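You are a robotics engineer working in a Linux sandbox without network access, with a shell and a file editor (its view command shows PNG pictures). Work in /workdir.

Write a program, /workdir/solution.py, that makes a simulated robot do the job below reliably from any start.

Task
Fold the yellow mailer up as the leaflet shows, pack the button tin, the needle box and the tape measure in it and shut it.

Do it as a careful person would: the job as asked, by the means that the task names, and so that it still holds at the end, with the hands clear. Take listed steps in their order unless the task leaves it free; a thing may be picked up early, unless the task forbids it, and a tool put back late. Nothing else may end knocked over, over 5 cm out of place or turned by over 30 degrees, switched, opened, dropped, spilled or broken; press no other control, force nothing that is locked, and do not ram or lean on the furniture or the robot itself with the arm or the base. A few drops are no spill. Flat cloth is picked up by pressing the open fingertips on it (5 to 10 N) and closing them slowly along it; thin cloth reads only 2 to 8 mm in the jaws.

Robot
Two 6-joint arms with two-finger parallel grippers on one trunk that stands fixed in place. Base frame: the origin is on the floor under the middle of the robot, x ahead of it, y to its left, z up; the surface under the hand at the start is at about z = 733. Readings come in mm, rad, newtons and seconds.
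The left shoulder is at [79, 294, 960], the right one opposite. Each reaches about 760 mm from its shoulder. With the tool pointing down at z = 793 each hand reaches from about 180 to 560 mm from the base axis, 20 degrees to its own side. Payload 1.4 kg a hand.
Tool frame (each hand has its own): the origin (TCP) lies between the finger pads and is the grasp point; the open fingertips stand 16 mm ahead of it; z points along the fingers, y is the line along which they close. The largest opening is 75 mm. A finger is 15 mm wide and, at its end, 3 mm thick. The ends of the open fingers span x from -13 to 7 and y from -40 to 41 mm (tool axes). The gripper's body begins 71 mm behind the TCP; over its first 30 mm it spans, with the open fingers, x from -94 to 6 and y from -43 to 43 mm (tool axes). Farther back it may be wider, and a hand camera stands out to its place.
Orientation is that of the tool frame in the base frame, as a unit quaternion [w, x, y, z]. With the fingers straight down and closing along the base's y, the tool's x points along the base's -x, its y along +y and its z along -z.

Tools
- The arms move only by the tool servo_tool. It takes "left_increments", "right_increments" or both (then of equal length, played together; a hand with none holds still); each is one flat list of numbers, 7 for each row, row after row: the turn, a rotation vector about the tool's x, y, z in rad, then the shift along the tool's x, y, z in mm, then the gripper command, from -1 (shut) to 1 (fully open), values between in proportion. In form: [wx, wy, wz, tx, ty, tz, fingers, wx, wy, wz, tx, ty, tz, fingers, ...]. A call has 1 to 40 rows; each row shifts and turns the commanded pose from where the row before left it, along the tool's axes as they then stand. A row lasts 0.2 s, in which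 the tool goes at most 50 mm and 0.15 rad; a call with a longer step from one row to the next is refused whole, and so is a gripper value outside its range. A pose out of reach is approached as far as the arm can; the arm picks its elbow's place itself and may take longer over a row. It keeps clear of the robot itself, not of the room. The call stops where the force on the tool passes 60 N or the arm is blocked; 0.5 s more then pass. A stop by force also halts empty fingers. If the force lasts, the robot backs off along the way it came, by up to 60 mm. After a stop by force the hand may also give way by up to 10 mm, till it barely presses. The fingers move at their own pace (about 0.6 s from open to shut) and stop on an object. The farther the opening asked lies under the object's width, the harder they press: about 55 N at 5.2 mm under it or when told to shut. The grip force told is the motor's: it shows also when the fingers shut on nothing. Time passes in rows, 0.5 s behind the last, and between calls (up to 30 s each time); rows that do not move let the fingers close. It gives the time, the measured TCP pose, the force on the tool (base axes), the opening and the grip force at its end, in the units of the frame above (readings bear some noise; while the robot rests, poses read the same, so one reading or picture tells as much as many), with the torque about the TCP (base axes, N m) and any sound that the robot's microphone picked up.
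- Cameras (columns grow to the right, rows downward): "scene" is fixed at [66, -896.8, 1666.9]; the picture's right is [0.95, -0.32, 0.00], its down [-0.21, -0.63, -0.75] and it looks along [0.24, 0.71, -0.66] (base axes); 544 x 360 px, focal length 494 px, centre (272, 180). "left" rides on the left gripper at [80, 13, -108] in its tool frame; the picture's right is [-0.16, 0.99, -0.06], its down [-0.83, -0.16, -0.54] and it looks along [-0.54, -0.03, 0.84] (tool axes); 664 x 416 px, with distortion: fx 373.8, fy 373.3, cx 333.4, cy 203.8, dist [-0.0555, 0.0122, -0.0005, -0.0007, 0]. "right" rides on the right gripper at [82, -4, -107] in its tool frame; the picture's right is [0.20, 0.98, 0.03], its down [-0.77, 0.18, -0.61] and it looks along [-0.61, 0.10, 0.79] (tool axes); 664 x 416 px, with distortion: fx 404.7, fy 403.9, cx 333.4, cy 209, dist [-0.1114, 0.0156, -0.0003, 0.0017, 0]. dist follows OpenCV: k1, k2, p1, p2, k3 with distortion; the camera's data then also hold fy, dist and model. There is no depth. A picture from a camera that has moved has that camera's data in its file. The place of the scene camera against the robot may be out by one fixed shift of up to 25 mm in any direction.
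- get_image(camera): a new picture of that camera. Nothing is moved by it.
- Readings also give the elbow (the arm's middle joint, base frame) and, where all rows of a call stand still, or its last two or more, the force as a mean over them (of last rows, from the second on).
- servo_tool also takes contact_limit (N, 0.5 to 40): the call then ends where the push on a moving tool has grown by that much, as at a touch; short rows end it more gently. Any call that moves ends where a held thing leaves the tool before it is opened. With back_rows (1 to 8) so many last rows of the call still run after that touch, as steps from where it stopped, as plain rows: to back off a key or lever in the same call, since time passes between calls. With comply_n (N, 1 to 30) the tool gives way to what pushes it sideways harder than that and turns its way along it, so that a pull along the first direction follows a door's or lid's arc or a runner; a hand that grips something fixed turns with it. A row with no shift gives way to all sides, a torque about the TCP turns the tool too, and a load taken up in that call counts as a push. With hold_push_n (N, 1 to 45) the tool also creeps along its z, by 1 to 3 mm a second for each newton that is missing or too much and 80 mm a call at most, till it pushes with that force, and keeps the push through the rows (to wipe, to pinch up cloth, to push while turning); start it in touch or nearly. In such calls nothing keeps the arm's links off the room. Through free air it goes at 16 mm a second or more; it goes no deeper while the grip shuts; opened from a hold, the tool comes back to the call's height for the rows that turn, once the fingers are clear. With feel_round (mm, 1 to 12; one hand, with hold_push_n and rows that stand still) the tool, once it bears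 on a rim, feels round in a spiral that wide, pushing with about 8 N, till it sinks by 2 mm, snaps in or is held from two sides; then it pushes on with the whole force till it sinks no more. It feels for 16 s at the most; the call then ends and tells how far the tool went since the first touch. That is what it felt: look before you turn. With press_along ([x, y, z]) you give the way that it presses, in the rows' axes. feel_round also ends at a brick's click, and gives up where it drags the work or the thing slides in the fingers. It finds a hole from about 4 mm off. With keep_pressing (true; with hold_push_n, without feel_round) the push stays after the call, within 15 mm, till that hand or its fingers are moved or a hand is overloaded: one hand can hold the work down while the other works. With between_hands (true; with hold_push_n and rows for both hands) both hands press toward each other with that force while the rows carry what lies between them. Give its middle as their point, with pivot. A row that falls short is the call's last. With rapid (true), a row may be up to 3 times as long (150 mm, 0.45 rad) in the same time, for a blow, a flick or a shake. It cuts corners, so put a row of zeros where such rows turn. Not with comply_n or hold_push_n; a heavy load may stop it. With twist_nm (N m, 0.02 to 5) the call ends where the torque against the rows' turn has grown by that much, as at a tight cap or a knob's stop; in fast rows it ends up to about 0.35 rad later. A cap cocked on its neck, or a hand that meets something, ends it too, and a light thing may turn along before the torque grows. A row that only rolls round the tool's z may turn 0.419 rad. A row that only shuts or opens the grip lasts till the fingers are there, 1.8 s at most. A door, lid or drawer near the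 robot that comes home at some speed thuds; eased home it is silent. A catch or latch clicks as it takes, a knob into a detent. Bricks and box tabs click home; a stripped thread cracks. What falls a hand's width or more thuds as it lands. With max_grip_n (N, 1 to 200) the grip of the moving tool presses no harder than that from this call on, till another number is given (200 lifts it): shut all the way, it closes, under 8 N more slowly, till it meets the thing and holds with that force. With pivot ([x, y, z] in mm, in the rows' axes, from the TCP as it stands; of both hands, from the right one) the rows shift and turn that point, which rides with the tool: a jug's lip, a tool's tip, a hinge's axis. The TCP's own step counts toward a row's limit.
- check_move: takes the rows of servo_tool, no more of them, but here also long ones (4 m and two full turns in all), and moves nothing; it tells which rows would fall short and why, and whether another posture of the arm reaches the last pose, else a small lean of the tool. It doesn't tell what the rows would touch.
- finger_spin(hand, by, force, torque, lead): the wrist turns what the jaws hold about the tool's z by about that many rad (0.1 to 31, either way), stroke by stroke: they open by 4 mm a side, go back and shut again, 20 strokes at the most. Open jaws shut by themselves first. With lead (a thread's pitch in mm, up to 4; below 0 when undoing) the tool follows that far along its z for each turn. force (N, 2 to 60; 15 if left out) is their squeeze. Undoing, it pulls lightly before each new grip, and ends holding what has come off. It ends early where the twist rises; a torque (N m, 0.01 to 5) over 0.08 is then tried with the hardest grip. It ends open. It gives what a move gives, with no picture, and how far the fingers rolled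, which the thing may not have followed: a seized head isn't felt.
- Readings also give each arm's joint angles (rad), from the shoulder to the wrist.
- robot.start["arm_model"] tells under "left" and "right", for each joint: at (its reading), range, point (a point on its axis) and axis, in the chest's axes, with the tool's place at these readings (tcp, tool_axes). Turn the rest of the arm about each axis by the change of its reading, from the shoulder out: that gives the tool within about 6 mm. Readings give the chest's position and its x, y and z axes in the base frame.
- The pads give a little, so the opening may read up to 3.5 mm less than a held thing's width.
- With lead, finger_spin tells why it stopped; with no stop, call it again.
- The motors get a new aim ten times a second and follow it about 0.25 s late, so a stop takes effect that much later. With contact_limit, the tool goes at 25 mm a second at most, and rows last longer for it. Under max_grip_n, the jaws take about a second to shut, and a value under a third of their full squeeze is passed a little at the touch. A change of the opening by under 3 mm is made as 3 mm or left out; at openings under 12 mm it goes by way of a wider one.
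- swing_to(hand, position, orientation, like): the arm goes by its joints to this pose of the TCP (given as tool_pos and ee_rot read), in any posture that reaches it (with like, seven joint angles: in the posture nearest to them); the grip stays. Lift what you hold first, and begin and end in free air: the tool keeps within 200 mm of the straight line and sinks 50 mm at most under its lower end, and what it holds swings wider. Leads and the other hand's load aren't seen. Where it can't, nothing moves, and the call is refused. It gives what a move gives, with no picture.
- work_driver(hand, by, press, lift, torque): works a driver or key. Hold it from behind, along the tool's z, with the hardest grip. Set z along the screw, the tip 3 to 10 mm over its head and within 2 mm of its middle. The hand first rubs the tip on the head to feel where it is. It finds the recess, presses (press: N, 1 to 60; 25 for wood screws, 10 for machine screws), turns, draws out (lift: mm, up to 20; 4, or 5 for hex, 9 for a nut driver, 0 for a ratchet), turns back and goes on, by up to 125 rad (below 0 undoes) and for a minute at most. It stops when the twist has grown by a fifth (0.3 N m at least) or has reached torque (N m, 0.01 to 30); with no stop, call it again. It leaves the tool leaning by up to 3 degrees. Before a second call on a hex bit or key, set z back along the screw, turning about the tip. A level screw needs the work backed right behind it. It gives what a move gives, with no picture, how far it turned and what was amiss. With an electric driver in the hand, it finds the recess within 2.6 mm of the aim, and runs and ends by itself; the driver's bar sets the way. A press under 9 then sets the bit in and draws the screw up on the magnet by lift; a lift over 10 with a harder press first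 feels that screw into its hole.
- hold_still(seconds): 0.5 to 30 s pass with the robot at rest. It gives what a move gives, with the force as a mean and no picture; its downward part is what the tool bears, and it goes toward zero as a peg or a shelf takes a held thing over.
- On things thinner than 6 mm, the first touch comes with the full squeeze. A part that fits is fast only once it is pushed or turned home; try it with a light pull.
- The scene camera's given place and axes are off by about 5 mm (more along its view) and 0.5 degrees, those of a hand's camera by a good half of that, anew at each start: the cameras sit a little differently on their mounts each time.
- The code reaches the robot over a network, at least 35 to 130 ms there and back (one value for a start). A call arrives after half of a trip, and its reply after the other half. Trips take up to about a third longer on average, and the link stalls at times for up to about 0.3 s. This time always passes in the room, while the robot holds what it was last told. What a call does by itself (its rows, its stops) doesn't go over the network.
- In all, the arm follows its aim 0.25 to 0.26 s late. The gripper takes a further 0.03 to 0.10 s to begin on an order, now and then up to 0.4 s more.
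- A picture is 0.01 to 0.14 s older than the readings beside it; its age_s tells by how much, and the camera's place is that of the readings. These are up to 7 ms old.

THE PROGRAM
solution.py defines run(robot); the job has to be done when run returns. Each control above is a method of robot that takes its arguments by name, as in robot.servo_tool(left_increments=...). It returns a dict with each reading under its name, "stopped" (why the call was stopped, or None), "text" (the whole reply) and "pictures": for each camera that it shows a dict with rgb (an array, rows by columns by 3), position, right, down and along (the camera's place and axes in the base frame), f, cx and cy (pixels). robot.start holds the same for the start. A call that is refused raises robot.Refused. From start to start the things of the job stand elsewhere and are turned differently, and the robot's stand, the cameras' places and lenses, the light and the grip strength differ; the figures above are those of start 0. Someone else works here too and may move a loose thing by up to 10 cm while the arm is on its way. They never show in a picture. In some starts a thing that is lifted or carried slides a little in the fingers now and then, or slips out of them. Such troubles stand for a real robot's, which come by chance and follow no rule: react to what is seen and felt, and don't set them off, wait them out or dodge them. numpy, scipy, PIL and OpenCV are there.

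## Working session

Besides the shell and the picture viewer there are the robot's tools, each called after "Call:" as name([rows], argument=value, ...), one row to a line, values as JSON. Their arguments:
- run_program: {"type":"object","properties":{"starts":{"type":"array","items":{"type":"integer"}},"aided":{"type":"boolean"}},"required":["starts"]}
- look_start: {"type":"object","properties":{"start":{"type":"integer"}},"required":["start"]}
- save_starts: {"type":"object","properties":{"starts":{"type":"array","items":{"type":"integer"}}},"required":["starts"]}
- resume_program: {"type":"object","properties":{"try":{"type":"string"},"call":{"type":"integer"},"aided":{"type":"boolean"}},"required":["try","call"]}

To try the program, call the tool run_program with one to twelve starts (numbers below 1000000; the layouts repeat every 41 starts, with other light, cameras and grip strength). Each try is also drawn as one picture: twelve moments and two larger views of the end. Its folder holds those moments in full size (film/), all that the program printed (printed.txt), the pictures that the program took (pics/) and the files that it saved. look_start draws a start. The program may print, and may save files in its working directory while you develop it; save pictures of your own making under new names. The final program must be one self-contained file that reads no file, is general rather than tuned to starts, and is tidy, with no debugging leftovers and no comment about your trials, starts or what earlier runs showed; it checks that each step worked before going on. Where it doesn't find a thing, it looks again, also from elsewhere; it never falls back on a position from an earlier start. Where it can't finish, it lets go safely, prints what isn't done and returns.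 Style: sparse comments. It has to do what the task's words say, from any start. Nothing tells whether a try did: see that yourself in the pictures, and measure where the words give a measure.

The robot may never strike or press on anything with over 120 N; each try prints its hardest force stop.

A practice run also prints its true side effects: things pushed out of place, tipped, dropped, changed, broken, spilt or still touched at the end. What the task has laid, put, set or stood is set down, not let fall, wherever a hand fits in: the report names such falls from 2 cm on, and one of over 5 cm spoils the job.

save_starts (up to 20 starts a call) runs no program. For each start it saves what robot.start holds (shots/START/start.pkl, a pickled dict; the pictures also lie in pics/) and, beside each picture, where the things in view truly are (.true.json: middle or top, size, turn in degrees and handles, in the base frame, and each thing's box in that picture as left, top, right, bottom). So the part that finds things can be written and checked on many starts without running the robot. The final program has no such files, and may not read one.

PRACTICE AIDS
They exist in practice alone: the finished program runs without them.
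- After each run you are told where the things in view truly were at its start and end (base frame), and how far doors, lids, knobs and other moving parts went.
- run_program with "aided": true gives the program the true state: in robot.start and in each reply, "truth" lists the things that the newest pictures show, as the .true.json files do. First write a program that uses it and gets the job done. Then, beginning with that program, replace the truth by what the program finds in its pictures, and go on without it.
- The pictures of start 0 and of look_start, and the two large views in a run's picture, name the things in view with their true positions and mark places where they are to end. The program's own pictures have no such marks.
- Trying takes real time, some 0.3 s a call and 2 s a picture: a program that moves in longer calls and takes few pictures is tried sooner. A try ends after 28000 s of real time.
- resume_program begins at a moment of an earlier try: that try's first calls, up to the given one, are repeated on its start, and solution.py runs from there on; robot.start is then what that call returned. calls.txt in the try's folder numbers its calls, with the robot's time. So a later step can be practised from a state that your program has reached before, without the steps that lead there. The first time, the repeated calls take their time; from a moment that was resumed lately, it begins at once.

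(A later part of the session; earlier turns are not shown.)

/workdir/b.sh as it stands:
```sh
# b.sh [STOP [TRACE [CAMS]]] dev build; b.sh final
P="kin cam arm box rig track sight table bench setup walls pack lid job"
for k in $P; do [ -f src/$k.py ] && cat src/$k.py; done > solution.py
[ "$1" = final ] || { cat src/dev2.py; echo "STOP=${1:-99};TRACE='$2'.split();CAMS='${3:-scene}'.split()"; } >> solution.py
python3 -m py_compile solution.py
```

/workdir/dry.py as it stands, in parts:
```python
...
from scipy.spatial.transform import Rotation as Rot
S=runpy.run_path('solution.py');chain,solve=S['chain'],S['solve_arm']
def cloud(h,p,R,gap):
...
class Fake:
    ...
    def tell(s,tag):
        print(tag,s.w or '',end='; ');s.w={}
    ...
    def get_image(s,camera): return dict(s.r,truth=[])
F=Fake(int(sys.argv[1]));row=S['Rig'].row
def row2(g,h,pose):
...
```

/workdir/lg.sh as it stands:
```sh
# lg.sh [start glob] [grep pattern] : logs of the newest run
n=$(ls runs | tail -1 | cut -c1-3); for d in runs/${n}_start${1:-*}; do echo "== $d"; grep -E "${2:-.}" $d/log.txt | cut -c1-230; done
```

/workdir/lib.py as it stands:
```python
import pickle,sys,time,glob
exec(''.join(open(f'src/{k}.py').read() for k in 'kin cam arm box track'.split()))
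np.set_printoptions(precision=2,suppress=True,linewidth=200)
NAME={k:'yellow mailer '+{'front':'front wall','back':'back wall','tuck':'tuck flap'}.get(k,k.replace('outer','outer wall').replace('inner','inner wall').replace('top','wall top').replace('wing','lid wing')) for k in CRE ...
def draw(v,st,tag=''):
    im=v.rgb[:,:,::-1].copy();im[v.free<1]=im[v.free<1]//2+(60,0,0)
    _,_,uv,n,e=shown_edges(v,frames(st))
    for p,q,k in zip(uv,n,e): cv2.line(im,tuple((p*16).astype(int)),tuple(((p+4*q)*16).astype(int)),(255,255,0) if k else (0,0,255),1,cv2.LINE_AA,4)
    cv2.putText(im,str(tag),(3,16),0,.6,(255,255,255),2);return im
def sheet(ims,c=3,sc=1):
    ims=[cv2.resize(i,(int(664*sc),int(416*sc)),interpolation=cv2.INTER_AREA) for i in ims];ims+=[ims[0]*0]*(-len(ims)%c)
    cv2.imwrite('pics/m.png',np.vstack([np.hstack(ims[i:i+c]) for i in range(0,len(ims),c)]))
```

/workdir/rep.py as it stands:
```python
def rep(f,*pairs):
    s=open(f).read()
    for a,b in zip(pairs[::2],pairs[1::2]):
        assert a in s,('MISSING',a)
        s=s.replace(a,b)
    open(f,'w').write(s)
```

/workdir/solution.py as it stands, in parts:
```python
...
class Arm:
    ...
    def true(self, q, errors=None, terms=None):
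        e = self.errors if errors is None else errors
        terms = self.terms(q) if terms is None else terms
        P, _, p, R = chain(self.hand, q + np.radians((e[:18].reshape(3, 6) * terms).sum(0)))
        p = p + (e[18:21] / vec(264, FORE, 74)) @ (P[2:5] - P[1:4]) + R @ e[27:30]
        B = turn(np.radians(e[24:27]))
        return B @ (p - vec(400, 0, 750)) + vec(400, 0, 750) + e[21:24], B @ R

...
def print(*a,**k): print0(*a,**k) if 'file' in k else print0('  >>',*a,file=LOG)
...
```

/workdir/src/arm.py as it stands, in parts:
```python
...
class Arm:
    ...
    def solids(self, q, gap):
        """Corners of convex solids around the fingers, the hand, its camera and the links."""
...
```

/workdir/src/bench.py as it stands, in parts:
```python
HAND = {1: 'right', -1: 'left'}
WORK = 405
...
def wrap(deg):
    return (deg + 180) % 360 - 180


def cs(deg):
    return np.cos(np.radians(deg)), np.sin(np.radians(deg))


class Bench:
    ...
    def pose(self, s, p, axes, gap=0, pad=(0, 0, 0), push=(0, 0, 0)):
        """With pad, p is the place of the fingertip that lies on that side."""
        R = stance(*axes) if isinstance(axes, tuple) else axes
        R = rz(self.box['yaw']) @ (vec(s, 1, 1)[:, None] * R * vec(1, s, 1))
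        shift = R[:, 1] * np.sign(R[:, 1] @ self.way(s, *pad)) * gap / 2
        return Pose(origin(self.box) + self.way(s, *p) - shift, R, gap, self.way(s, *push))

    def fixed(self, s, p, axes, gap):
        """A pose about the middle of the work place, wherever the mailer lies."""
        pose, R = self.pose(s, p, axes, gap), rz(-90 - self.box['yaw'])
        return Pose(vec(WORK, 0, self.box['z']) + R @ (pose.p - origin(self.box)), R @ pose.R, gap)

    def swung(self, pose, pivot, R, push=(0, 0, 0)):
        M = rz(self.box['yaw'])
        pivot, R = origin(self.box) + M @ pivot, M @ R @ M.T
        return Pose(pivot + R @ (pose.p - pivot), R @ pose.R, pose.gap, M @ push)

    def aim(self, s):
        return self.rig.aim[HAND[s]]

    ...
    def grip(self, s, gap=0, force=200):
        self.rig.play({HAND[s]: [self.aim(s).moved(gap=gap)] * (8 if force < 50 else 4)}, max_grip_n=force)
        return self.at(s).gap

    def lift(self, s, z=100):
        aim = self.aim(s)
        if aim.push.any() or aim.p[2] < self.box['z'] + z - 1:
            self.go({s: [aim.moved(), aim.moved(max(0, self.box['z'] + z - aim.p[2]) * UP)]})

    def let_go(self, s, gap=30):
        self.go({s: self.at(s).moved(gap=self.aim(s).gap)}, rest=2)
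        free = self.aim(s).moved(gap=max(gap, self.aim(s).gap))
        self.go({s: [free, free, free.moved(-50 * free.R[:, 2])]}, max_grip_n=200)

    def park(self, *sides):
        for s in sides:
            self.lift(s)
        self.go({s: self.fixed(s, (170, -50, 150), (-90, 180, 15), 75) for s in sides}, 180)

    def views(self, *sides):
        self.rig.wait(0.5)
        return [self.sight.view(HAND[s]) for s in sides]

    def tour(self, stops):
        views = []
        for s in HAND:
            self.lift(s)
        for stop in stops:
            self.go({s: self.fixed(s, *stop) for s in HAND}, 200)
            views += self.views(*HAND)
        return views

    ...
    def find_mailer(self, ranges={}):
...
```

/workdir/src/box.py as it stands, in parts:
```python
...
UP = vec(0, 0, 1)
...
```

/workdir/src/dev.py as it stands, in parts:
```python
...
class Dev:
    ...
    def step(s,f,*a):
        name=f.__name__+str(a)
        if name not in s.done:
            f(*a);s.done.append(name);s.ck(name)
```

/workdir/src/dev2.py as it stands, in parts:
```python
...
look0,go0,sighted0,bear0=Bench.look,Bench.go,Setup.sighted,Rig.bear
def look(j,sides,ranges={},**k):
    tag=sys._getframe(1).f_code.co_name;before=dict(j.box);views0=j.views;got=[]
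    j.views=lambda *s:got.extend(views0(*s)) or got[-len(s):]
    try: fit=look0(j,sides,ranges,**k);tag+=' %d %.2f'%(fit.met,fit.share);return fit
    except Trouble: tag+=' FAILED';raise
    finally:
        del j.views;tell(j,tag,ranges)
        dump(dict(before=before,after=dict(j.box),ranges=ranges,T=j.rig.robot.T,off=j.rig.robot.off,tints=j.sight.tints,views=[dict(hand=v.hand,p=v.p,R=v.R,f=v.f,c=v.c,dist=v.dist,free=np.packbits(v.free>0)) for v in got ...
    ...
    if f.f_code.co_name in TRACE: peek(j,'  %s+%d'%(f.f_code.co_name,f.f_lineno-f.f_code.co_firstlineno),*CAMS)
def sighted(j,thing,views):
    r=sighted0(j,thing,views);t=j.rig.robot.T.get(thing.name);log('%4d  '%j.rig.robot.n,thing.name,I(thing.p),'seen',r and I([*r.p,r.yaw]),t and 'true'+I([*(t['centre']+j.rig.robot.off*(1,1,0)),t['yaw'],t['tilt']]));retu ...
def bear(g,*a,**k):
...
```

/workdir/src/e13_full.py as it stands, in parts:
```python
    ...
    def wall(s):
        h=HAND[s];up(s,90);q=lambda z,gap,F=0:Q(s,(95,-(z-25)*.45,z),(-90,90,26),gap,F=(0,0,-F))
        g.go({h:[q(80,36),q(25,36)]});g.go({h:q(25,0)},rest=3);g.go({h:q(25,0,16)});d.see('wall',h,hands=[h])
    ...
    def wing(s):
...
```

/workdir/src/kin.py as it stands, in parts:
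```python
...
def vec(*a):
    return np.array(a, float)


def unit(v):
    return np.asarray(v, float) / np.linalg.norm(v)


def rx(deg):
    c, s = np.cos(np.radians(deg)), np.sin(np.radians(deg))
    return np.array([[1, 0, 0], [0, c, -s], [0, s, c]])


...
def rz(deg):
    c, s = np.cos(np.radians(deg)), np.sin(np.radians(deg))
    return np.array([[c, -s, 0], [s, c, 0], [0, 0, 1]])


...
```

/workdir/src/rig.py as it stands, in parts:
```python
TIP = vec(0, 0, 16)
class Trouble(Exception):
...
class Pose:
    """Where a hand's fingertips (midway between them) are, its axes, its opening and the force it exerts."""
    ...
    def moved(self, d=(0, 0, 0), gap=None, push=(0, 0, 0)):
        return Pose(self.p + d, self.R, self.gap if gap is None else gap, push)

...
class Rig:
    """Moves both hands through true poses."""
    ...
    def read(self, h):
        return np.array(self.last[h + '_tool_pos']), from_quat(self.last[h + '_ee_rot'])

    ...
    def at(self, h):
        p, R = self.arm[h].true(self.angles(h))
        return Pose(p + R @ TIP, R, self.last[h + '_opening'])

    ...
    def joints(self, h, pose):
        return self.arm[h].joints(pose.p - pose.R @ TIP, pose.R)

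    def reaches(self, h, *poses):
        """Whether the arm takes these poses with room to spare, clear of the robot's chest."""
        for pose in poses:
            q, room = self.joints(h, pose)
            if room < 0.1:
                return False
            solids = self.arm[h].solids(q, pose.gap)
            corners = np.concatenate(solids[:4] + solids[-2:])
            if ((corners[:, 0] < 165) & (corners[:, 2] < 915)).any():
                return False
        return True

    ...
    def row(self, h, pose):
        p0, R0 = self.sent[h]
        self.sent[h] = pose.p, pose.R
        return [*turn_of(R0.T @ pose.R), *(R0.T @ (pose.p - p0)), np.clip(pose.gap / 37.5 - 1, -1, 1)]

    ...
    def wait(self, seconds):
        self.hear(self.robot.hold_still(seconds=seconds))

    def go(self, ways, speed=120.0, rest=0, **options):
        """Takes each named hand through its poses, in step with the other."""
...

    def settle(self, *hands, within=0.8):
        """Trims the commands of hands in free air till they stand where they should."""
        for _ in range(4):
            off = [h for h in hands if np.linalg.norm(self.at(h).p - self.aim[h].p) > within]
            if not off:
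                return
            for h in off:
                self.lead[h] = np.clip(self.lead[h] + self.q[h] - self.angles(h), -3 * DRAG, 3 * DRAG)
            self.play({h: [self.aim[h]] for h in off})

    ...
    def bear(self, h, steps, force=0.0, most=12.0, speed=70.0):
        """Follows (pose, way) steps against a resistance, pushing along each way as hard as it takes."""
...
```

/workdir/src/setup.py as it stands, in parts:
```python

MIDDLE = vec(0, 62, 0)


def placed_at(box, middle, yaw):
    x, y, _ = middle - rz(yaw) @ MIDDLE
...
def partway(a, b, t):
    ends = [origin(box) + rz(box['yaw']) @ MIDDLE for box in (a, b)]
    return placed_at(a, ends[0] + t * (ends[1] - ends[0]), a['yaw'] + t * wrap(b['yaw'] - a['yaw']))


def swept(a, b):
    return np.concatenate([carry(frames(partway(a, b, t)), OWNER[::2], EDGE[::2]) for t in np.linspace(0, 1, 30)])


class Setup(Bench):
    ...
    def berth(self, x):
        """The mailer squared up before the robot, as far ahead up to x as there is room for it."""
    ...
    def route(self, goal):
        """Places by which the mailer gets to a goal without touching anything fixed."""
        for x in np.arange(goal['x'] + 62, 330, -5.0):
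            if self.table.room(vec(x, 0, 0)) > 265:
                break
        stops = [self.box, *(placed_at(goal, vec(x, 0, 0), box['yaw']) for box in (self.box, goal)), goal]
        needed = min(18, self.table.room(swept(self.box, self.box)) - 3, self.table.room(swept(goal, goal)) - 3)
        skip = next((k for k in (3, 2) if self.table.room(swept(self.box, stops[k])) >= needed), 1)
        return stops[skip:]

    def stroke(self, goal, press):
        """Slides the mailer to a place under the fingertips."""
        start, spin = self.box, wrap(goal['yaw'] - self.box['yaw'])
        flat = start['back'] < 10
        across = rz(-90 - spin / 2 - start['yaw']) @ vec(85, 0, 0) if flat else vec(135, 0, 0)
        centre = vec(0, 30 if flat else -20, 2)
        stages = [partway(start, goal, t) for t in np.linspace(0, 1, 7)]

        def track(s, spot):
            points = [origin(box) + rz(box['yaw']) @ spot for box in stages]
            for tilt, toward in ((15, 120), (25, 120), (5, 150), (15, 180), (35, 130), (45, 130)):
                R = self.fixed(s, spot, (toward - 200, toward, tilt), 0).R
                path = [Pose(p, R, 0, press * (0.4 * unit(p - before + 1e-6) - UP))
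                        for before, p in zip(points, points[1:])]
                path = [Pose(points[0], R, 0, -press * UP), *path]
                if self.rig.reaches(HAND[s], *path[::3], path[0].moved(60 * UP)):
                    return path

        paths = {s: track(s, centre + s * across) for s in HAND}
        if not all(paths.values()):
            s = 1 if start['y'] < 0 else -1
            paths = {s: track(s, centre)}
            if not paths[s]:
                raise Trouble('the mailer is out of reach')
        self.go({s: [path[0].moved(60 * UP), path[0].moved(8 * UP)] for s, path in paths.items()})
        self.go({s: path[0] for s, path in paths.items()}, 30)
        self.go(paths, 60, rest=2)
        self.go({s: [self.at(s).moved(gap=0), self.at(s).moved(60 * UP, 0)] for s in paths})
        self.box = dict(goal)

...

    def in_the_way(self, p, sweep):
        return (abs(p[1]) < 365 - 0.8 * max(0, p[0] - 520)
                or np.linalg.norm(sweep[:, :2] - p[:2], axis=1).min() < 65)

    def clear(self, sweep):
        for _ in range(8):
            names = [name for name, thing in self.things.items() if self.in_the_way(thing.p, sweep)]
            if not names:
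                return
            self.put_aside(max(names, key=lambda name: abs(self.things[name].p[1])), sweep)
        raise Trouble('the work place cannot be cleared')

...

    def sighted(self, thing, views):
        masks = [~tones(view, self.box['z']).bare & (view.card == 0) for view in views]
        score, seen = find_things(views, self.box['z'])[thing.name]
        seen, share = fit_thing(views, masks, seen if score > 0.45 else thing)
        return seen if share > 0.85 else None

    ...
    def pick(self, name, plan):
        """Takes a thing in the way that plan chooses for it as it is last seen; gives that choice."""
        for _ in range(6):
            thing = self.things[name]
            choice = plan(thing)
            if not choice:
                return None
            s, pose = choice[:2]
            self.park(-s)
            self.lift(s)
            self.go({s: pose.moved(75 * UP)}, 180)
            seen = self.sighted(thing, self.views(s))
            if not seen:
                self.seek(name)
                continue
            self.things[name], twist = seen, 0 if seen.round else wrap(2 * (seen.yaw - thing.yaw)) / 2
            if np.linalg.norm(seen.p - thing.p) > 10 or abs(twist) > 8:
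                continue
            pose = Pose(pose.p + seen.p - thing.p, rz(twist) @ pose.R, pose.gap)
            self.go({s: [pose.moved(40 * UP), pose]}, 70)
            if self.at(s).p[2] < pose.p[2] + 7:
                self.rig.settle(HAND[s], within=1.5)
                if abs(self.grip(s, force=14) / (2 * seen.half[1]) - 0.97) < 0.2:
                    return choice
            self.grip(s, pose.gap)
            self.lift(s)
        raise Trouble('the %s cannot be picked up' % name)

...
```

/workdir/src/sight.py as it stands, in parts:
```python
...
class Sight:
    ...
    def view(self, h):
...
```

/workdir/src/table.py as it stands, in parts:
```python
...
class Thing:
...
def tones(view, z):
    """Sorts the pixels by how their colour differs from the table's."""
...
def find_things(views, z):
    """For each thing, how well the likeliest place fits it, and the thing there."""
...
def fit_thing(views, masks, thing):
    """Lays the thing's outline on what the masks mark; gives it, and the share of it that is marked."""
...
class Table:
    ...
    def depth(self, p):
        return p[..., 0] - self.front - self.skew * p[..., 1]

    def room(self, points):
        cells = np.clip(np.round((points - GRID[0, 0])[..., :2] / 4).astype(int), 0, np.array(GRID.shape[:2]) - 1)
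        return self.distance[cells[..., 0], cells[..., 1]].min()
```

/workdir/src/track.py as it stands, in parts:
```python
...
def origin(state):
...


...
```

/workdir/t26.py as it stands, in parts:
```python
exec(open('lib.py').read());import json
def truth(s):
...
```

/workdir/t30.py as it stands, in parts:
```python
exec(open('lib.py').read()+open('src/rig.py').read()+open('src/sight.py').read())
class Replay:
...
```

```bash
cd /workdir && python3 - <<'E'
from rep import rep
rep('src/rig.py','''    def settle(''','''    def detour(self, h, goal):
        """Poses on the way along which the joints turn evenly to a goal."""
        tools = [self.arm[h].true(q) for q in np.linspace(self.q[h], self.joints(h, goal)[0], 7)[1:-1]]
        return [Pose(p + R @ TIP, R, goal.gap) for p, R in tools] + [goal]

    def settle(''')
rep('src/bench.py',"self.go({s: self.fixed(s, *stop) for s in HAND}, 200)","self.go({s: self.rig.detour(HAND[s], self.fixed(s, *stop)) for s in HAND}, 200)")
rep('dry.py',"F=Fake(int(sys.argv[1]))","@@@F=Fake(int(sys.argv[1]))")
s=open('dry.py').read().split('@@@')[0]
s=s.replace("S=runpy.run_path('solution.py')","S={};exec(open('solution.py').read().split('import pickle')[0],S)")
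s+='''F=Fake(37);Rig=S['Rig'];orders=Rig.orders;cmd=Rig.command;row=Rig.row;QS={'left':[],'right':[]}
def command(g,h,pose):
    o=cmd(g,h,pose);QS[h].append((o.p,o.R,g.q[h]));return o
def row2(g,h,pose):
    r=row(g,h,pose);F.todo[h].append((g.sent[h],min(QS[h][-200:],key=lambda k:np.linalg.norm(k[0]-pose.p)+100*np.linalg.norm(k[1]-pose.R))[2]));return r
Rig.row,Rig.command=row2,command
j=S['Job'](F);j.box.update(z=735,x=float(sys.argv[1]));globals().update({k:v for k,v in S.items() if k not in globals()})
j.views=lambda *s:(F.w and F.tell(sys._getframe(1).f_code.co_name)) or []
exec(sys.argv[2] if len(sys.argv)>2 else open('drysteps.py').read());F.tell('end');print()
'''
open('dry.py','w').write(s)
E
sh b.sh; python3 dry.py 405 "
lo=[];p0=Rig.play
def play(g,paths,**k): lo.extend(p.p for P in paths.values() for p in P);p0(g,paths,**k)
Rig.play=play
j.tour(OVERVIEW+STUDY[::2]);j.park(1,-1);j.tour(STUDY[::-1]);j.park(1,-1);j.tour(OVERVIEW);j.park(1,-1);j.tour(OVERVIEW[::-1]);print(np.min(np.abs(lo),0),np.max(lo,0))"
```

```text
[215.          69.7414642  827.57592689] [ 466.80535332  420.         1046.01998645]
end ; 
```

Call:
run_program(starts=[7], aided=true)

```text
start 7: the program ran to its end; ended at 295 s after 227 calls; force stops 0; side effects: none; picture: runs/067_start7/film.png
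truly, at the start (base frame, mm): yellow mailer middle [553.0, -67.0, 728.0], turned 76.0 degrees; button tin middle [671.0, -401.0, 738.0], turned -22.0 degrees; yellow mailer inside top [549.0, -66.0, 729.0], turned 76.0 degrees; needle box middle [584.0, 292.0, 736.0], turned -95.0 degrees; tape measure middle [413.0, 263.0, 736.0], turned -35.0 degrees; yellow mailer right lid wing middle [411.0, 79.0, 728.0], turned to 0.0 degrees (shut 90.0, open 0.0); yellow mailer tuck flap middle [308.0, -5.0, 728.0], turned to -0.0 degrees (shut 90.0, open 0.0); yellow mailer lid middle [386.0, -25.0, 728.0], turned to -0.0 degrees (shut 90.0, open 0.0); yellow mailer right back ear middle [500.0, 71.0, 728.0], turned to 0.0 degrees (shut 90.0, open 0.0); yellow mailer back wall middle [469.0, -46.0, 728.0], turned to -0.0 degrees (shut 90.0, open 0.0); yellow mailer left lid wing middle [359.0, -128.0, 728.0], turned to 0.0 degrees (shut 90.0, open 0.0); yellow mailer right wall top middle [591.0, 85.0, 728.0], turned to 0.0 degrees (shut 90.0, open 0.0); yellow mailer right outer wall middle [584.0, 55.0, 728.0], turned to -0.0 degrees (shut 90.0, open 0.0); yellow mailer right inner wall middle [599.0, 115.0, 728.0], turned to 0.0 degrees (shut 90.0, open 0.0); yellow mailer left inner wall middle [507.0, -248.0, 728.0], turned to 0.0 degrees (shut 90.0, open 0.0); yellow mailer left back ear middle [441.0, -163.0, 728.0], turned to 0.0 degrees (shut 90.0, open 0.0)
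truly, at the end (base frame, mm): yellow mailer middle [530.0, -84.0, 728.0], turned 56.0 degrees; button tin middle [671.0, -401.0, 738.0], turned -22.0 degrees; yellow mailer inside top [526.0, -82.0, 729.0], turned 56.0 degrees; needle box middle [414.0, 381.0, 736.0], turned 8.0 degrees; yellow mailer left back ear middle [392.0, -138.0, 728.0], turned to 0.1 degrees (shut 90.0, open 0.0); yellow mailer left wall top middle [443.0, -215.0, 728.0], turned to -0.0 degrees (shut 90.0, open 0.0); yellow mailer left inner wall middle [426.0, -240.0, 728.0], turned to -0.0 degrees (shut 90.0, open 0.0); yellow mailer right lid wing middle [445.0, 100.0, 728.0], turned to 0.0 degrees (shut 90.0, open 0.0); yellow mailer left outer wall middle [460.0, -189.0, 728.0], turned to 0.0 degrees (shut 90.0, open 0.0); yellow mailer left lid wing middle [326.0, -78.0, 728.0], turned to 0.0 degrees (shut 90.0, open 0.0); yellow mailer tuck flap middle [319.0, 55.0, 728.0], turned to -0.0 degrees (shut 90.0, open 0.0); yellow mailer lid middle [387.0, 10.0, 728.0], turned to 0.0 degrees (shut 90.0, open 0.0); yellow mailer back wall middle [457.0, -37.0, 728.0], turned to -0.0 degrees (shut 90.0, open 0.0); yellow mailer left front ear middle [534.0, -232.0, 728.0], turned to 0.0 degrees (shut 90.0, open 0.0); yellow mailer right back ear middle [525.0, 63.0, 728.0], turned to 0.0 degrees (shut 90.0, open 0.0); yellow mailer front wall middle [602.0, -132.0, 728.0], turned to 0.0 degrees (shut 90.0, open 0.0)
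truly, parts that move: yellow mailer right lid wing turns from 90 (shut) to 0 (open) degrees: 0 at the start, 0 to 0 on the way, 0 at the end; yellow mailer tuck flap turns from 90 (shut) to 0 (open) degrees: -0 at the start, -0 to -0 on the way, -0 at the end; yellow mailer lid turns from 90 (shut) to 0 (open) degrees: -0 at the start, -0 to -0 on the way, 0 at the end; yellow mailer right back ear turns from 90 (shut) to 0 (open) degrees: 0 at the start, 0 to 0 on the way, 0 at the end; yellow mailer back wall turns from 90 (shut) to 0 (open) degrees: -0 at the start, -0 to -0 on the way, -0 at the end; yellow mailer left lid wing turns from 90 (shut) to 0 (open) degrees: 0 at the start, 0 to 0 on the way, 0 at the end; yellow mailer right wall top turns from 90 (shut) to 0 (open) degrees: 0 at the start, 0 to 0 on the way, 0 at the end; yellow mailer right outer wall turns from 90 (shut) to 0 (open) degrees: -0 at the start, -0 to -0 on the way, 0 at the end
```

```bash
cd /workdir && sh lg.sh
```

```text
== runs/067_start7
  49   61s survey: box(544,-63,76) err(0,0,0)
CK 0 survey call 49
  53   needle box (560,292,721) seen (573,300,721,87) true(575,296,736,-95,0)
  58   needle box (573,300,721) seen (576,300,721,84) true(575,296,736,-95,0)
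  66   needle box (400,385,721) seen (394,380,721,8) true(405,385,736,8,0)
  71   tape measure (396,260,721) seen (399,264,721,4) true(404,267,736,-35,0)
  83   tape measure (400,485,721) seen (394,480,721,4) true(402,483,736,0,0)
  88  120s find_mailer 745 0.98: box(544,-64,76) err(0,-1,0)
  98  135s find_mailer 721 0.97: box(532,-70,69) err(-1,0,0) l e(2,3,-1) P(0,0,0) g74
 102  137s find_mailer 718 0.96: box(532,-70,69) err(-1,0,0) l e(2,3,-1) P(0,0,0) g74
 112  153s find_mailer 717 0.97: box(527,-73,65) err(0,-1,0) l e(1,3,3) P(0,0,0) g75
 116  155s find_mailer 717 0.97: box(527,-73,65) err(0,-1,0) l e(1,3,3) P(0,0,0) g75
 126  170s find_mailer 709 0.97: box(525,-74,64) err(0,0,0)
 130  173s find_mailer 713 0.97: box(525,-74,64) err(0,0,0)
 140  188s find_mailer 698 0.97: box(524,-75,63) err(0,0,1) l e(4,3,-2) P(0,0,0) g75
 144  190s find_mailer 695 0.96: box(524,-75,63) err(0,0,1) l e(4,3,-2) P(0,0,0) g75
 154  205s find_mailer 712 0.97: box(523,-77,62) err(-1,0,1) l e(-4,4,-2) P(0,0,0) g75
 158  208s find_mailer 715 0.97: box(523,-77,62) err(0,0,1) l e(-4,4,-2) P(0,0,0) g75
 168  223s find_mailer 689 0.96: box(523,-77,61) err(0,0,0) l e(1,3,-2) P(0,0,0) g74
 172  225s find_mailer 691 0.96: box(523,-77,61) err(1,0,0) l e(1,3,-2) P(0,0,0) g74
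 182  240s find_mailer 692 0.97: box(522,-79,60) err(0,0,0) l e(0,5,0) P(0,0,0) g75
 186  243s find_mailer 692 0.97: box(522,-78,60) err(0,0,0) l e(0,5,0) P(0,0,0) g75
 196  258s find_mailer 680 0.96: box(522,-79,59) err(-1,0,0) l e(5,3,1) P(0,0,0) g75
 200  260s find_mailer 682 0.96: box(522,-79,59) err(-1,0,0) l e(5,3,1) P(0,0,0) g75
 210  276s find_mailer 686 0.97: box(521,-80,58) err(1,0,1) l e(2,4,-1) P(0,0,0) g75
 214  278s find_mailer 686 0.97: box(521,-80,58) err(1,0,1) l e(2,4,-1) P(0,0,0) g75
 224  293s find_mailer 700 0.98: box(521,-81,57) err(0,-1,1)
Traceback (most recent call last):
  File "solution.py", line 1239, in run
    name=step.__name__;j.perform(step,*args) if hasattr(j,'perform') else step(*args)
                                                                          ~~~~^^^^^^^
  File "solution.py", line 1049, in slide
    raise Trouble('the mailer will not slide into place')
<run_path>.Trouble: the mailer will not slide into place
 227  293s end: box(521,-81,57) err(0,-1,1)
real 322s
```

```bash
cd /workdir
python3 - <<'E'
from rep import rep
s=open('src/setup.py').read()
a=s.index('    def stroke(');b=s.index('    def in_the_way(')
s=s[:a]+'''    def track(self, s, points):
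        """Poses that take the shut fingertips along the table through these points, if the arm can."""
        for toward, tilt in ((165, 33), (135, 33), (180, 30), (120, 40), (140, 45), (100, 40)):
            R = self.fixed(s, UP, (toward - 180, toward, tilt), 0).R
            path = [Pose(p + 2 * UP, R, 0, 1.2 * unit(p - before - 1e-6 * UP) - 4 * UP)
                    for before, p in zip(points[:1] + points, points)]
            if self.rig.reaches(HAND[s], *path, path[0].moved(60 * UP)) and self.table.depth(np.array(points)).min() > 10:
                return path

    def push(self, paths):
        self.go({s: [*self.rig.detour(HAND[s], path[0].moved(70 * UP)), path[0].moved(8 * UP)]
                 for s, path in paths.items()})
        self.go({s: path[0] for s, path in paths.items()}, 30)
        self.go(paths, 60, rest=2)
        self.go({s: [self.at(s).moved(gap=0), self.at(s).moved(70 * UP, 0)] for s in paths})

    def steer(self, goal):
        """Takes the flat blank toward a goal with a fingertip in each of the notches between ear and wing."""
        off = wrap(self.box['yaw'] + 90)
        for k in (1, -1):
            if k * (abs(off) - 90) > 12:
                continue
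            end = {**goal, 'yaw': np.sign(off) * 85 - 90} if k < 0 and goal['yaw'] != self.box['yaw'] else goal
            stages = [(self.box, (137, 130, 0))] + [(partway(self.box, end, t), (106, 117, 0)) for t in np.linspace(0, 1, 9)]
            paths = {s: self.track(s, [origin(box) + rz(box['yaw']) @ (vec(k * s, 1, 1) * p) for box, p in stages])
                     for s in HAND}
            if all(paths.values()):
                self.push(paths)
                self.box = dict(end)
                return True
        return False

    def shove(self):
        """Pushes the flat blank toward the work place with one hand, from a corner through its middle."""
        M, options = rz(self.box['yaw']), []
        wanted = vec(WORK + 30, 0, self.box['z']) - origin(self.box) - M @ MIDDLE
        for entry, corner in CORNERS:
            for m in (vec(1, 1, 1), vec(-1, 1, 1)):
                way = M @ unit(vec(0, 55, 0) - m * corner)
                shift, points = way * min(80, way @ wanted), [origin(self.box) + M @ (m * p) for p in (entry, corner)]
                for s in HAND if way @ unit(wanted) > 0.3 else ():
                    path = self.track(s, points + [points[1] + shift])
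                    goal = {**self.box, 'x': self.box['x'] + shift[0], 'y': self.box['y'] + shift[1]}
                    if path and self.passable(goal):
                        options.append((shift @ wanted - s * points[0][1], {s: path}, goal))
        if not options:
            raise Trouble('the mailer is out of reach')
        _, paths, goal = max(options, key=lambda option: option[0])
        self.push(paths)
        self.box = goal

    def square_up(self):
        for n in range(12):
            goal = self.berth(WORK)
            stops = self.route(goal)
            self.clear(np.concatenate([swept(a, b) for a, b in zip([self.box] + stops, stops)]))
            self.find_mailer()
            if np.linalg.norm(origin(goal) - origin(self.box)) < 9 + n and abs(wrap(self.box['yaw'] + 90)) < 3 + n / 2:
                self.box['yaw'] = wrap(self.box['yaw'] + 90) - 90
                return
            if not self.steer(self.route(goal)[0]):
                self.shove()
        raise Trouble('the mailer will not slide into place')

    def advance(self, x):
        """Pushes the mailer ahead or back by the edges of its side walls, which still lie flat."""
        for _ in range(3):
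            goal = self.berth(x)
            if abs(goal['x'] - self.box['x']) < 10:
                return
            k = np.sign(goal['x'] - self.box['x'])
            self.push({s: self.track(s, [origin(box) + rz(box['yaw']) @ vec(185 * s, -k * y, 0)
                                         for box, y in ((self.box, 75), (goal, 57))]) for s in HAND})
            self.box.update(x=goal['x'], yaw=-90.0)
            self.find_mailer()

'''+s[b:]
open('src/setup.py','w').write(s)
rep('src/setup.py','''        needed = min(18, self.table.room(swept(self.box, self.box)) - 3, self.table.room(swept(goal, goal)) - 3)
        skip = next((k for k in (3, 2) if self.table.room(swept(self.box, stops[k])) >= needed), 1)
        return stops[skip:]
''','''        return stops[next((k for k in (3, 2) if self.passable(stops[k])), 1):]

    def passable(self, goal):
        return self.table.room(swept(self.box, goal)) >= min(18, self.table.room(swept(self.box, self.box)) - 4)
''','''MIDDLE = vec(0, 62, 0)
''','''MIDDLE = vec(0, 62, 0)
CORNERS = [((137, 130, 0), (106, 117, 0)), ((172, 78, 0), (153, 62, 0)), ((172, -78, 0), (153, -62, 0)),
           ((105, 240, 0), (88, 227, 0)), ((0, -130, 0), (0, -108, 0))]
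''','''            self.go({s: [pose.moved(40 * UP), pose]}, 70)
            if self.at(s).p[2] < pose.p[2] + 7:
                self.rig.settle(HAND[s], within=1.5)
''','''            self.go({s: [pose.moved(40 * UP), pose.moved(6 * UP)]}, 70)
            self.go({s: pose.moved(-4 * UP, push=-5 * UP)}, 30, rest=2)
            # The touch tells the table's height here, and with it a close picture places the thing exactly.
            rise = self.at(s).p[2] + 4 - pose.p[2]
            close = rise < 13 and self.sighted(seen, self.views(s), seen.p[2] + rise)
            if close and np.linalg.norm((close.p - seen.p)[:2]) < 18:
                self.go({s: pose.moved(close.p - seen.p)}, 40, rest=1)
                self.rig.settle(HAND[s], within=1.5)
''','''    def sighted(self, thing, views):
        masks = [~tones(view, self.box['z']).bare & (view.card == 0) for view in views]
        score, seen = find_things(views, self.box['z'])[thing.name]
        seen, share = fit_thing(views, masks, seen if score > 0.45 else thing)
''','''    def sighted(self, thing, views, z=None):
        masks = [~tones(view, self.box['z']).bare & (view.card == 0) for view in views]
        if z is None:
            score, seen = find_things(views, self.box['z'])[thing.name]
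            guess = seen if score > 0.45 else thing
        else:
            guess = Thing(thing.name, vec(*thing.p[:2], z), thing.yaw)
        seen, share = fit_thing(views, masks, guess)
''')
rep('src/dev2.py',"def sighted(j,thing,views):\n    r=sighted0(j,thing,views)","def sighted(j,thing,*a):\n    r=sighted0(j,thing,*a)")
E
sh b.sh; python3 dry.py 405 "
exec(open('t26.py').read().split('if __name')[0].replace('exec(open(\'lib.py\').read());','import glob;'))
class T:
    def depth(s,p): return p[...,0]-150
    def room(s,p): return 300
j.table=T();j.park(1,-1);F.w={}
for n in range(41):
    m=truth(n).get('yellow mailer')
    if not m: continue
    j.box.update(x=m['centre'][0],y=m['centre'][1],yaw=m['yaw']);print(n,end=':')
    for k in range(5):
        g=j.berth(405)
        if j.box==g: break
        try:
            if j.steer(j.route(g)[0]): print('S',end='')
            else: j.shove();print('p',end='')
        except Trouble as e: print(e)
        F.w and F.tell('');j.park(1,-1);F.w and F.tell('park')
    print(end=' ')
"
```

```text
0:S 1:S 2:SS 3:S 4:S 5:ppthe mailer is out of reach
the mailer is out of reach
the mailer is out of reach
 6:S 7:SS 8:S 9:S 10:pS 11:S 12:SS 13:S 14:S 15:pS 16:S 17:S 18:S 19:SS 20:S 21:S 22:SS 23:S 24:pS 25:ppppS 26:S 27:S 28:S 29:S 30:S 31:S 32:S 33:SS 34:S 35:SS 36:SS 37:S 38:S 39:the mailer is out of reach
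the mailer is out of reach
the mailer is out of reach
the mailer is out of reach
the mailer is out of reach
 40:pppSS end ; 
```

```bash
cd /workdir && cat > d1.py <<'E'
exec(open('t26.py').read().split('if __name')[0].replace('exec(open(\'lib.py\').read());','import glob;'))
class T:
    def depth(s,p): return p[...,0]-150
    def room(s,p): return 300
j.table=T();j.park(1,-1);F.w={}
E
python3 dry.py 405 "
exec(open('d1.py').read())
for n in (5,25,39,40,10,15,24): m=truth(n)['yellow mailer'];print(n,m['centre'],m['yaw'])
ST=[(t-180,t,k) for t,k in((165, 33), (135, 33), (180, 30), (120, 40), (140, 45), (100, 40))]+[(-30,0,0),(-70,180,5),(30,210,33),(-40,140,55)]
for x in range(720,180,-40):
    print(x,*[''.join(str(i) for i,st in enumerate(ST) if j.rig.reaches('right',*[Pose((x,y,737+z),j.fixed(1,UP,st,0).R) for z in(0,60)])).ljust(10) for y in range(280,-500,-70)])
"
```

```text
5 [391.0, -244.0, 727.0] 21.0
25 [386.0, -147.0, 728.0] 144.0
39 [322.0, -16.0, 722.0] -4.0
40 [398.0, -146.0, 732.0] 129.0
10 [466.0, -28.0, 731.0] -158.0
15 [480.0, -60.0, 731.0] -39.0
24 [481.0, 20.0, 725.0] -135.0
720                                                                                                                                    
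680                                             9          9          3459       3459       359        359        5                    
640                                  9          349        3459       13459      13459      13459      13459      359        5         
600                       9          49         13459      13459      013459     013459     013459     13459      13459      35        
560                       49         13459      013459     0123459    0123459    0123459    0123459    013459     13459      13459     
520            9          349        013459     0123459    0123459    0123459    012345679  012345679  012345679  01345679   134569    
480            49         013459     0123459    01234589   0123456789 0123456789 012345679  012345679  012345679  01345679   01345679  
440 9          349        0123459    01234589   012345789  0123456789 0123456789 012345679  012345679  012345679  01345679   1345679   
400 9          01349      0123459    01234589   0123456789 0123456789 0123456789 012345679  012345679  012345679  01345679   1345679   
360 49         0123459    01234589   012345789  0123456789 0123456789 0123456789 012345679  012345679  012345679  01345679   1345679   
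320 49         01249      012489     01246789   01246789   0124678    0124678    012467     0124679    014679     14679      1467      
280 0          028        0278       02678      02678      02678      02678      0267       0267       067        67         67        
240            2          2          26         26         26         26         26         26         6          6          6         
200                                                                                                                                    
end ; 
```

```bash
cd /workdir && python3 - <<'E'
from rep import rep
s=open('src/setup.py').read()
a=s.index('    def track(');b=s.index('    def push(')
s=s[:a]+'''    def track(self, s, points):
        """Poses that take the shut fingertips along the table through these points, if the arm can."""
        leans = [self.fixed(s, UP, (toward - 180, toward, tilt), 0).R for toward, tilt in LEANS]
        path = []
        for before, p in zip(points[:1] + points, points):
            poses = (Pose(p + 2 * UP, R, 0, 1.2 * unit(p - before - 1e-6 * UP) - 4 * UP) for R in leans)
            path.append(next((pose for pose in poses if self.rig.reaches(HAND[s], pose, pose.moved(70 * UP))), None))
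            if not path[-1] or self.table.depth(p) < 10:
                return None
        return path

'''+s[b:]
open('src/setup.py','w').write(s)
rep('src/setup.py',"CORNERS = ","LEANS = [(165, 33), (150, 33), (180, 33), (135, 37), (195, 33), (210, 30), (130, 45), (135, 55)]\nCORNERS = ")
rep('src/rig.py',"solids[:4] + solids[-2:]","solids[:2] + solids[3:4] + solids[-2:]","corners[:, 0] < 165","corners[:, 0] < 153")
E
sh b.sh; cat > d2.py <<'E'
exec(open('d1.py').read())
for n in range(41):
    m=truth(n).get('yellow mailer')
    j.box.update(x=m['centre'][0],y=m['centre'][1],yaw=m['yaw']);print(n,end=':')
    for k in range(5):
        g=j.berth(405)
        if j.box==g: break
        try:
            if j.steer(j.route(g)[0]): print('S',end='')
            else: j.shove();print('p',end='')
        except Trouble as e: print(e)
        F.w and F.tell('');j.park(1,-1);F.w and F.tell('park')
    print(end=' ')
E
python3 dry.py 405 "exec(open('d2.py').read())"
```

```text
0:S 1:S 2:SS 3:S 4:S 5:SS 6:S 7:SS 8:S 9:S 10:S 11:S 12:SS 13:S 14:S 15:S 16:S 17:S 18:S 19:S 20:S 21:S 22:SS 23:S 24:S 25:S {'lbody': 8}; S 26:S 27:S 28:S 29:S 30:S 31:S 32:S 33:SS 34:S 35:SS 36:SS 37:S 38:S 39:S {'lbody': 2};  40:SS end ; 
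```

```bash
cd /workdir && python3 - <<'E'
from rep import rep
rep('src/setup.py',"(135, 55)]","(135, 55), (210, 3)]")
rep('src/rig.py',"corners[:, 0] < 153","corners[:, 0] < 166")
E
sh b.sh; python3 dry.py 405 "exec(open('d2.py').read())"
cat > src/walls.py <<'E'


class Walls(Setup):
    """Folds the tray. A crease springs back by about a third, so each is bent well past where it is to stand."""

    def hold(self, s, x, y, axes, push=(0, 0, -20)):
        self.lift(s)
        self.go({s: [self.pose(s, (x, y, 93), axes), self.pose(s, (x, y, 11), axes)]})
        self.go({s: [self.pose(s, (x, y, 4), axes, push=force) for force in ((0, 0, 0), push * UP, push)]}, 30)

    def crease_back_ear(self, s):
        ear, upright, most = HAND[s] + ' back ear', (-90, 180, 7), 140

        def rim(x, z, push=(0, 0, 0)):
            return self.pose(s, (x, 81, z), upright, 60, (1, 0, 0), push)

        def prying(a, force):
            (c, n), lift = cs(a), min(a / 25, 1)
            return rim(95 + 54 * c, 1 + 54 * n, (-force * c - lift * n, 0, lift * c - force * n))

        def face(a, force=0.0):
            c, n = cs(a)
            return self.pose(s, (95 + 36 * c + 1.5 * n, 81, 1.5 + 36 * n - 1.5 * c), upright, 45, (1, 0, 0),
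                             (-force * n, 0, force * c))

        self.find_mailer({ear: (0, 120)})
        self.hold(-s, 30, 81, (-90, 180, 35))
        for force in (6, 8, 4.5, 7, 9):
            self.go({s: rim(159, 70)})
            self.look([s], {ear: (0, 120)})
            if self.box[ear] < 25:
                self.go({s: rim(154, 8)})
                self.go({s: [rim(153, 0, (0, 0, -2)), rim(149, 0, (-2, 0, -4)), rim(149, 0, (-force, 0, -4))]}, 25)
                self.go({s: [prying(a, force) for a in np.linspace(0, 30, 5)]}, 50, rest=1)
                self.go({s: [rim(130, 28, (-2, 0, 0)), face(70, 2.2)]}, 50)
            else:
                self.go({s: [rim(159, 28), face(70)]}, 60)
            self.go({s: [face(a, 2.2) for a in np.linspace(90, most, 4)]}, 50)
            self.rig.wait(6)
            self.go({s: [face(110), face(80), face(80).moved(50 * UP), rim(159, 90)]}, 70)
            self.look([s], {ear: (0, 120)})
            if self.box[ear] > 76:
                return self.park(-s)
            if self.box[ear] > 50:
                most = min(170, most + (86 - self.box[ear]) / 0.7)
        raise Trouble('the %s does not stand up' % ear)

    def take_ear(self, s, r=19, out=None):
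        """Pinches a back ear, as a handle for the back wall."""
        def pinch():
            (c, n), t = cs(self.box['back']), out or 24 + self.box['back'] / 9
            return self.pose(s, (95, 59 + r * c - t * n, 1.5 + r * n + t * c), (-90, 90, 3), 30)

        self.go({s: pinch().moved(self.way(s, 0, -self.box['back'] / 3, 60))})
        self.go({s: pinch()})
        if not 0.8 < self.grip(s) < 7:
            raise Trouble('the back ear is not in the fingers')
        return self.aim(s)

    def raise_back(self, s):
        self.find_mailer({'back': (0, 90)})
        self.hold(-s, 15, 8, (0, 175, 33))
        for _ in range(6):
            start = self.box['back']
            if start > 36:
                return self.park(-s)
            pinch = self.take_ear(s)
            self.go({s: [self.swung(pinch, (0, 59, 1.5), rx(a), rx(start + a) @ vec(0, -0.8, 0.5) * min(a / 5, 4))
                         for a in np.linspace(0, 50, 8)]}, 60)
            self.rig.wait(5)
            self.go({s: [self.swung(pinch, (0, 59, 1.5), rx(a)) for a in (35, 17)]}, 60)
            self.let_go(s)
            self.park(s)
            self.look([s], {'back': (0, 90)})
        raise Trouble('the back wall does not stand up')

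    def start_front(self, s):
        """Holds the front wall down and tips the rest up, so that a finger fits under the wall afterwards."""
        for _ in range(3):
            self.find_mailer({'front': (0, 60), 'back': (10, 90)})
            if self.box['front'] > 11:
                return self.advance(max(WORK, self.table.front + 72))
            self.advance(max(WORK, self.table.front + 110))
            self.hold(-s, 10, -90, (0, 170, 33))
            pinch = self.take_ear(s)
            self.go({s: [self.swung(pinch, (0, -59, 1.5), rx(a), rx(a) @ vec(0, -0.4, 0.9) * min(a / 8, 2.3))
                         for a in np.linspace(0, 50, 8)]}, 70)
            self.rig.wait(5)
            self.go({s: [self.swung(pinch, (0, -59, 1.5), rx(a)) for a in (35, 20)]}, 60)
            self.lift(-s, 70)
            self.go({s: pinch}, 60)
            self.let_go(s)
        raise Trouble('the front wall stays flat')

    def raise_front(self, s):
        def face(a, r=44):
            c, n = cs(a)
            axes = 0, np.interp(a, (50, 110), (90, 115)), 38
            return self.pose(s, (33, -59 - r * c - 4 * n, 1.5 + r * n - 4 * c), axes), self.way(s, 0, n, c)

        most = 143
        self.find_mailer({'front': (0, 100)})
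        for _ in range(4):
            start = self.box['front']
            under = max(8, start - 25)
            self.go({s: [face(under, 62)[0].moved(90 * UP), face(under, 62)[0], face(under + 1, 48)[0]]})
            self.hold(-s, 15, 44, (0, 180, 33), (0, -3, -26))
            self.rig.bear(HAND[s], [face(a) for a in np.linspace(start, most, 8)], 2)
            self.rig.wait(6)
            self.go({s: [face(a)[0] for a in (110, 85, 60)]}, 60)
            self.find_mailer({'front': (0, 110), 'back': (10, 90)})
            if self.box['front'] > 76:
                return
            if self.box['front'] > 50:
                most = min(160, most + (82 - self.box['front']) / 0.7)
        raise Trouble('the front wall does not stand up')

    def clamp_front(self, s):
        def pinch(z, gap, force=0):
            return self.pose(s, (50 + 0.3 * (z - 25), -60.5, z), (0, 180, 28), gap, push=(0, 0, -force))

        self.lift(s)
        self.go({s: [pinch(100, 44), pinch(25, 44)]})
        if not 0.8 < self.grip(s) < 7:
            raise Trouble('the front wall is not in the fingers')
        self.go({s: pinch(25, 0, 18)})

    def sweep_front_ear(self, s):
        def face(a, force=0.0):
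            c, n = cs(a)
            return self.pose(s, (95 + 27 * c + 7 * n, -59.5 + 27 * n - 7 * c, 36), (np.clip(a - 185, -150, -95), 0, 0),
                             push=(-force * n, force * c, 0))

        ear, most = HAND[s] + ' front ear', 143
        self.find_mailer({'front': (50, 110), ear: (0, 120)})
        self.clamp_front(-s)
        for _ in range(4):
            self.look([s], {'front': (70, 100)})
            start = self.box[ear]
            self.go({s: [face(start - 25).moved(60 * UP), face(start - 25)]})
            self.go({s: [face(a, min((a - start) / 20, 2.5)) for a in np.linspace(start, most, 8)]}, 60)
            self.rig.wait(6)
            self.go({s: [face(110), face(70), face(70).moved(50 * UP)]}, 70)
            self.park(s)
            self.look([s], {ear: (0, 130)})
            if self.box[ear] > 78:
                return self.let_go(-s)
            if self.box[ear] > 50:
                most = min(165, most + (88 - self.box[ear]) / 0.7)
        raise Trouble('the %s does not stay in' % ear)
E
cat > src/job.py <<'E'


class Job(Walls):
    def steps(self):
        return [(self.survey,), (self.square_up,), (self.study,), (self.crease_back_ear, 1), (self.crease_back_ear, -1),
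                (self.raise_back, -1), (self.start_front, -1), (self.raise_front, 1), (self.sweep_front_ear, 1),
                (self.sweep_front_ear, -1)]
E
cat > drysteps.py <<'E'
exec(open('d1.py').read());j.table.front=float(sys.argv[1])-110
RES={'crease_back_ear':lambda h:{h+' back ear':86},'raise_back':lambda h:{'back':j.box['back']+17},'start_front':lambda h:{'front':20},'raise_front':lambda h:{'front':j.box['front']+50 if j.box['front']<50 else 82},'sweep_front_ear':lambda h:{h+' front ear':min(85,j.box[h+' front ear']+70)}}
w0=j.rig.wait;j.rig.wait=lambda t:j.box.update(RES.get(step.__name__,lambda h:{})(HAND[args[0]]))
j.look=lambda *a,**k:F.w and F.tell(sys._getframe(1).f_code.co_name);g0=j.grip;j.grip=lambda *a,**k:g0(*a,**k)+3
for step,*args in j.steps()[3:]:
    print('<%s>'%step.__name__,end=' ');step(*args);F.w and F.tell('')
E
sh b.sh; for x in 345 405 445; do python3 dry.py $x; done
```

```text
0:S 1:S 2:SS 3:S 4:S 5:SS 6:S 7:SS 8:S 9:S 10:S 11:S 12:SS 13:S 14:S 15:S 16:S 17:S 18:S 19:S 20:S 21:S 22:SS 23:S 24:S 25:pSS 26:S 27:S 28:S 29:S 30:S 31:S 32:S 33:SS 34:S 35:SS 36:SS 37:S 38:S 39:pS 40:SS end ; 
<crease_back_ear> <crease_back_ear> <raise_back> <start_front> <raise_front> find_mailer {'rbody': 0, 'cc': 34}; find_mailer {'cc': 24}; <sweep_front_ear> <sweep_front_ear> end ; 
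<crease_back_ear> <crease_back_ear> <raise_back> <start_front> <raise_front> find_mailer {'rbody': 0, 'cc': 34}; find_mailer {'cc': 24}; <sweep_front_ear> <sweep_front_ear> end ; 
<crease_back_ear> Traceback (most recent call last):
  File "<string>", line 353, in play
  File "<string>", line 343, in orders
  File "/workdir/dry.py", line 44, in command
    o=cmd(g,h,pose);QS[h].append((o.p,o.R,g.q[h]));return o
  File "<string>", line 325, in command
Trouble: the right hand cannot reach [ 526. -129.  809.]

During handling of the above exception, another exception occurred:

Traceback (most recent call last):
  File "/workdir/dry.py", line 50, in <module>
    exec(sys.argv[2] if len(sys.argv)>2 else open('drysteps.py').read());F.tell('end');print()
    ~~~~^^^^^^^^^^^^^^^^^^^^^^^^^^^^^^^^^^^^^^^^^^^^^^^^^^^^^^^^^^^^^^^^
  File "<string>", line 6, in <module>
  File "<string>", line 1233, in crease_back_ear
  File "<string>", line 877, in go
  File "<string>", line 387, in go
  File "<string>", line 367, in play
Trouble: the right hand cannot reach [ 526. -129.  809.]
```

```bash
cd /workdir && python3 - <<'E'
from rep import rep
rep('src/walls.py',"""                return self.advance(max(WORK, self.table.front + 72))
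            self.advance(max(WORK, self.table.front + 110))
""","""                return
            self.advance(max(WORK + 30, self.table.front + 110))
""","""            if self.box['front'] > 76:
                return
""","""            if self.box['front'] > 76:
                return self.advance(max(WORK, self.table.front + 72))
""","min(160, most + (82","min(152, most + (82","(33, -59 - r","(36, -59 - r")
E
sh b.sh; for x in 345 414; do python3 dry.py $x; done
```

```text
<crease_back_ear> <crease_back_ear> <raise_back> <start_front> <raise_front> <sweep_front_ear> <sweep_front_ear> end ; 
<crease_back_ear> crease_back_ear {'rroom': 0.05}; <crease_back_ear> crease_back_ear {'lroom': 0.05}; <raise_back> <start_front> <raise_front> <sweep_front_ear> <sweep_front_ear> end ; 
```

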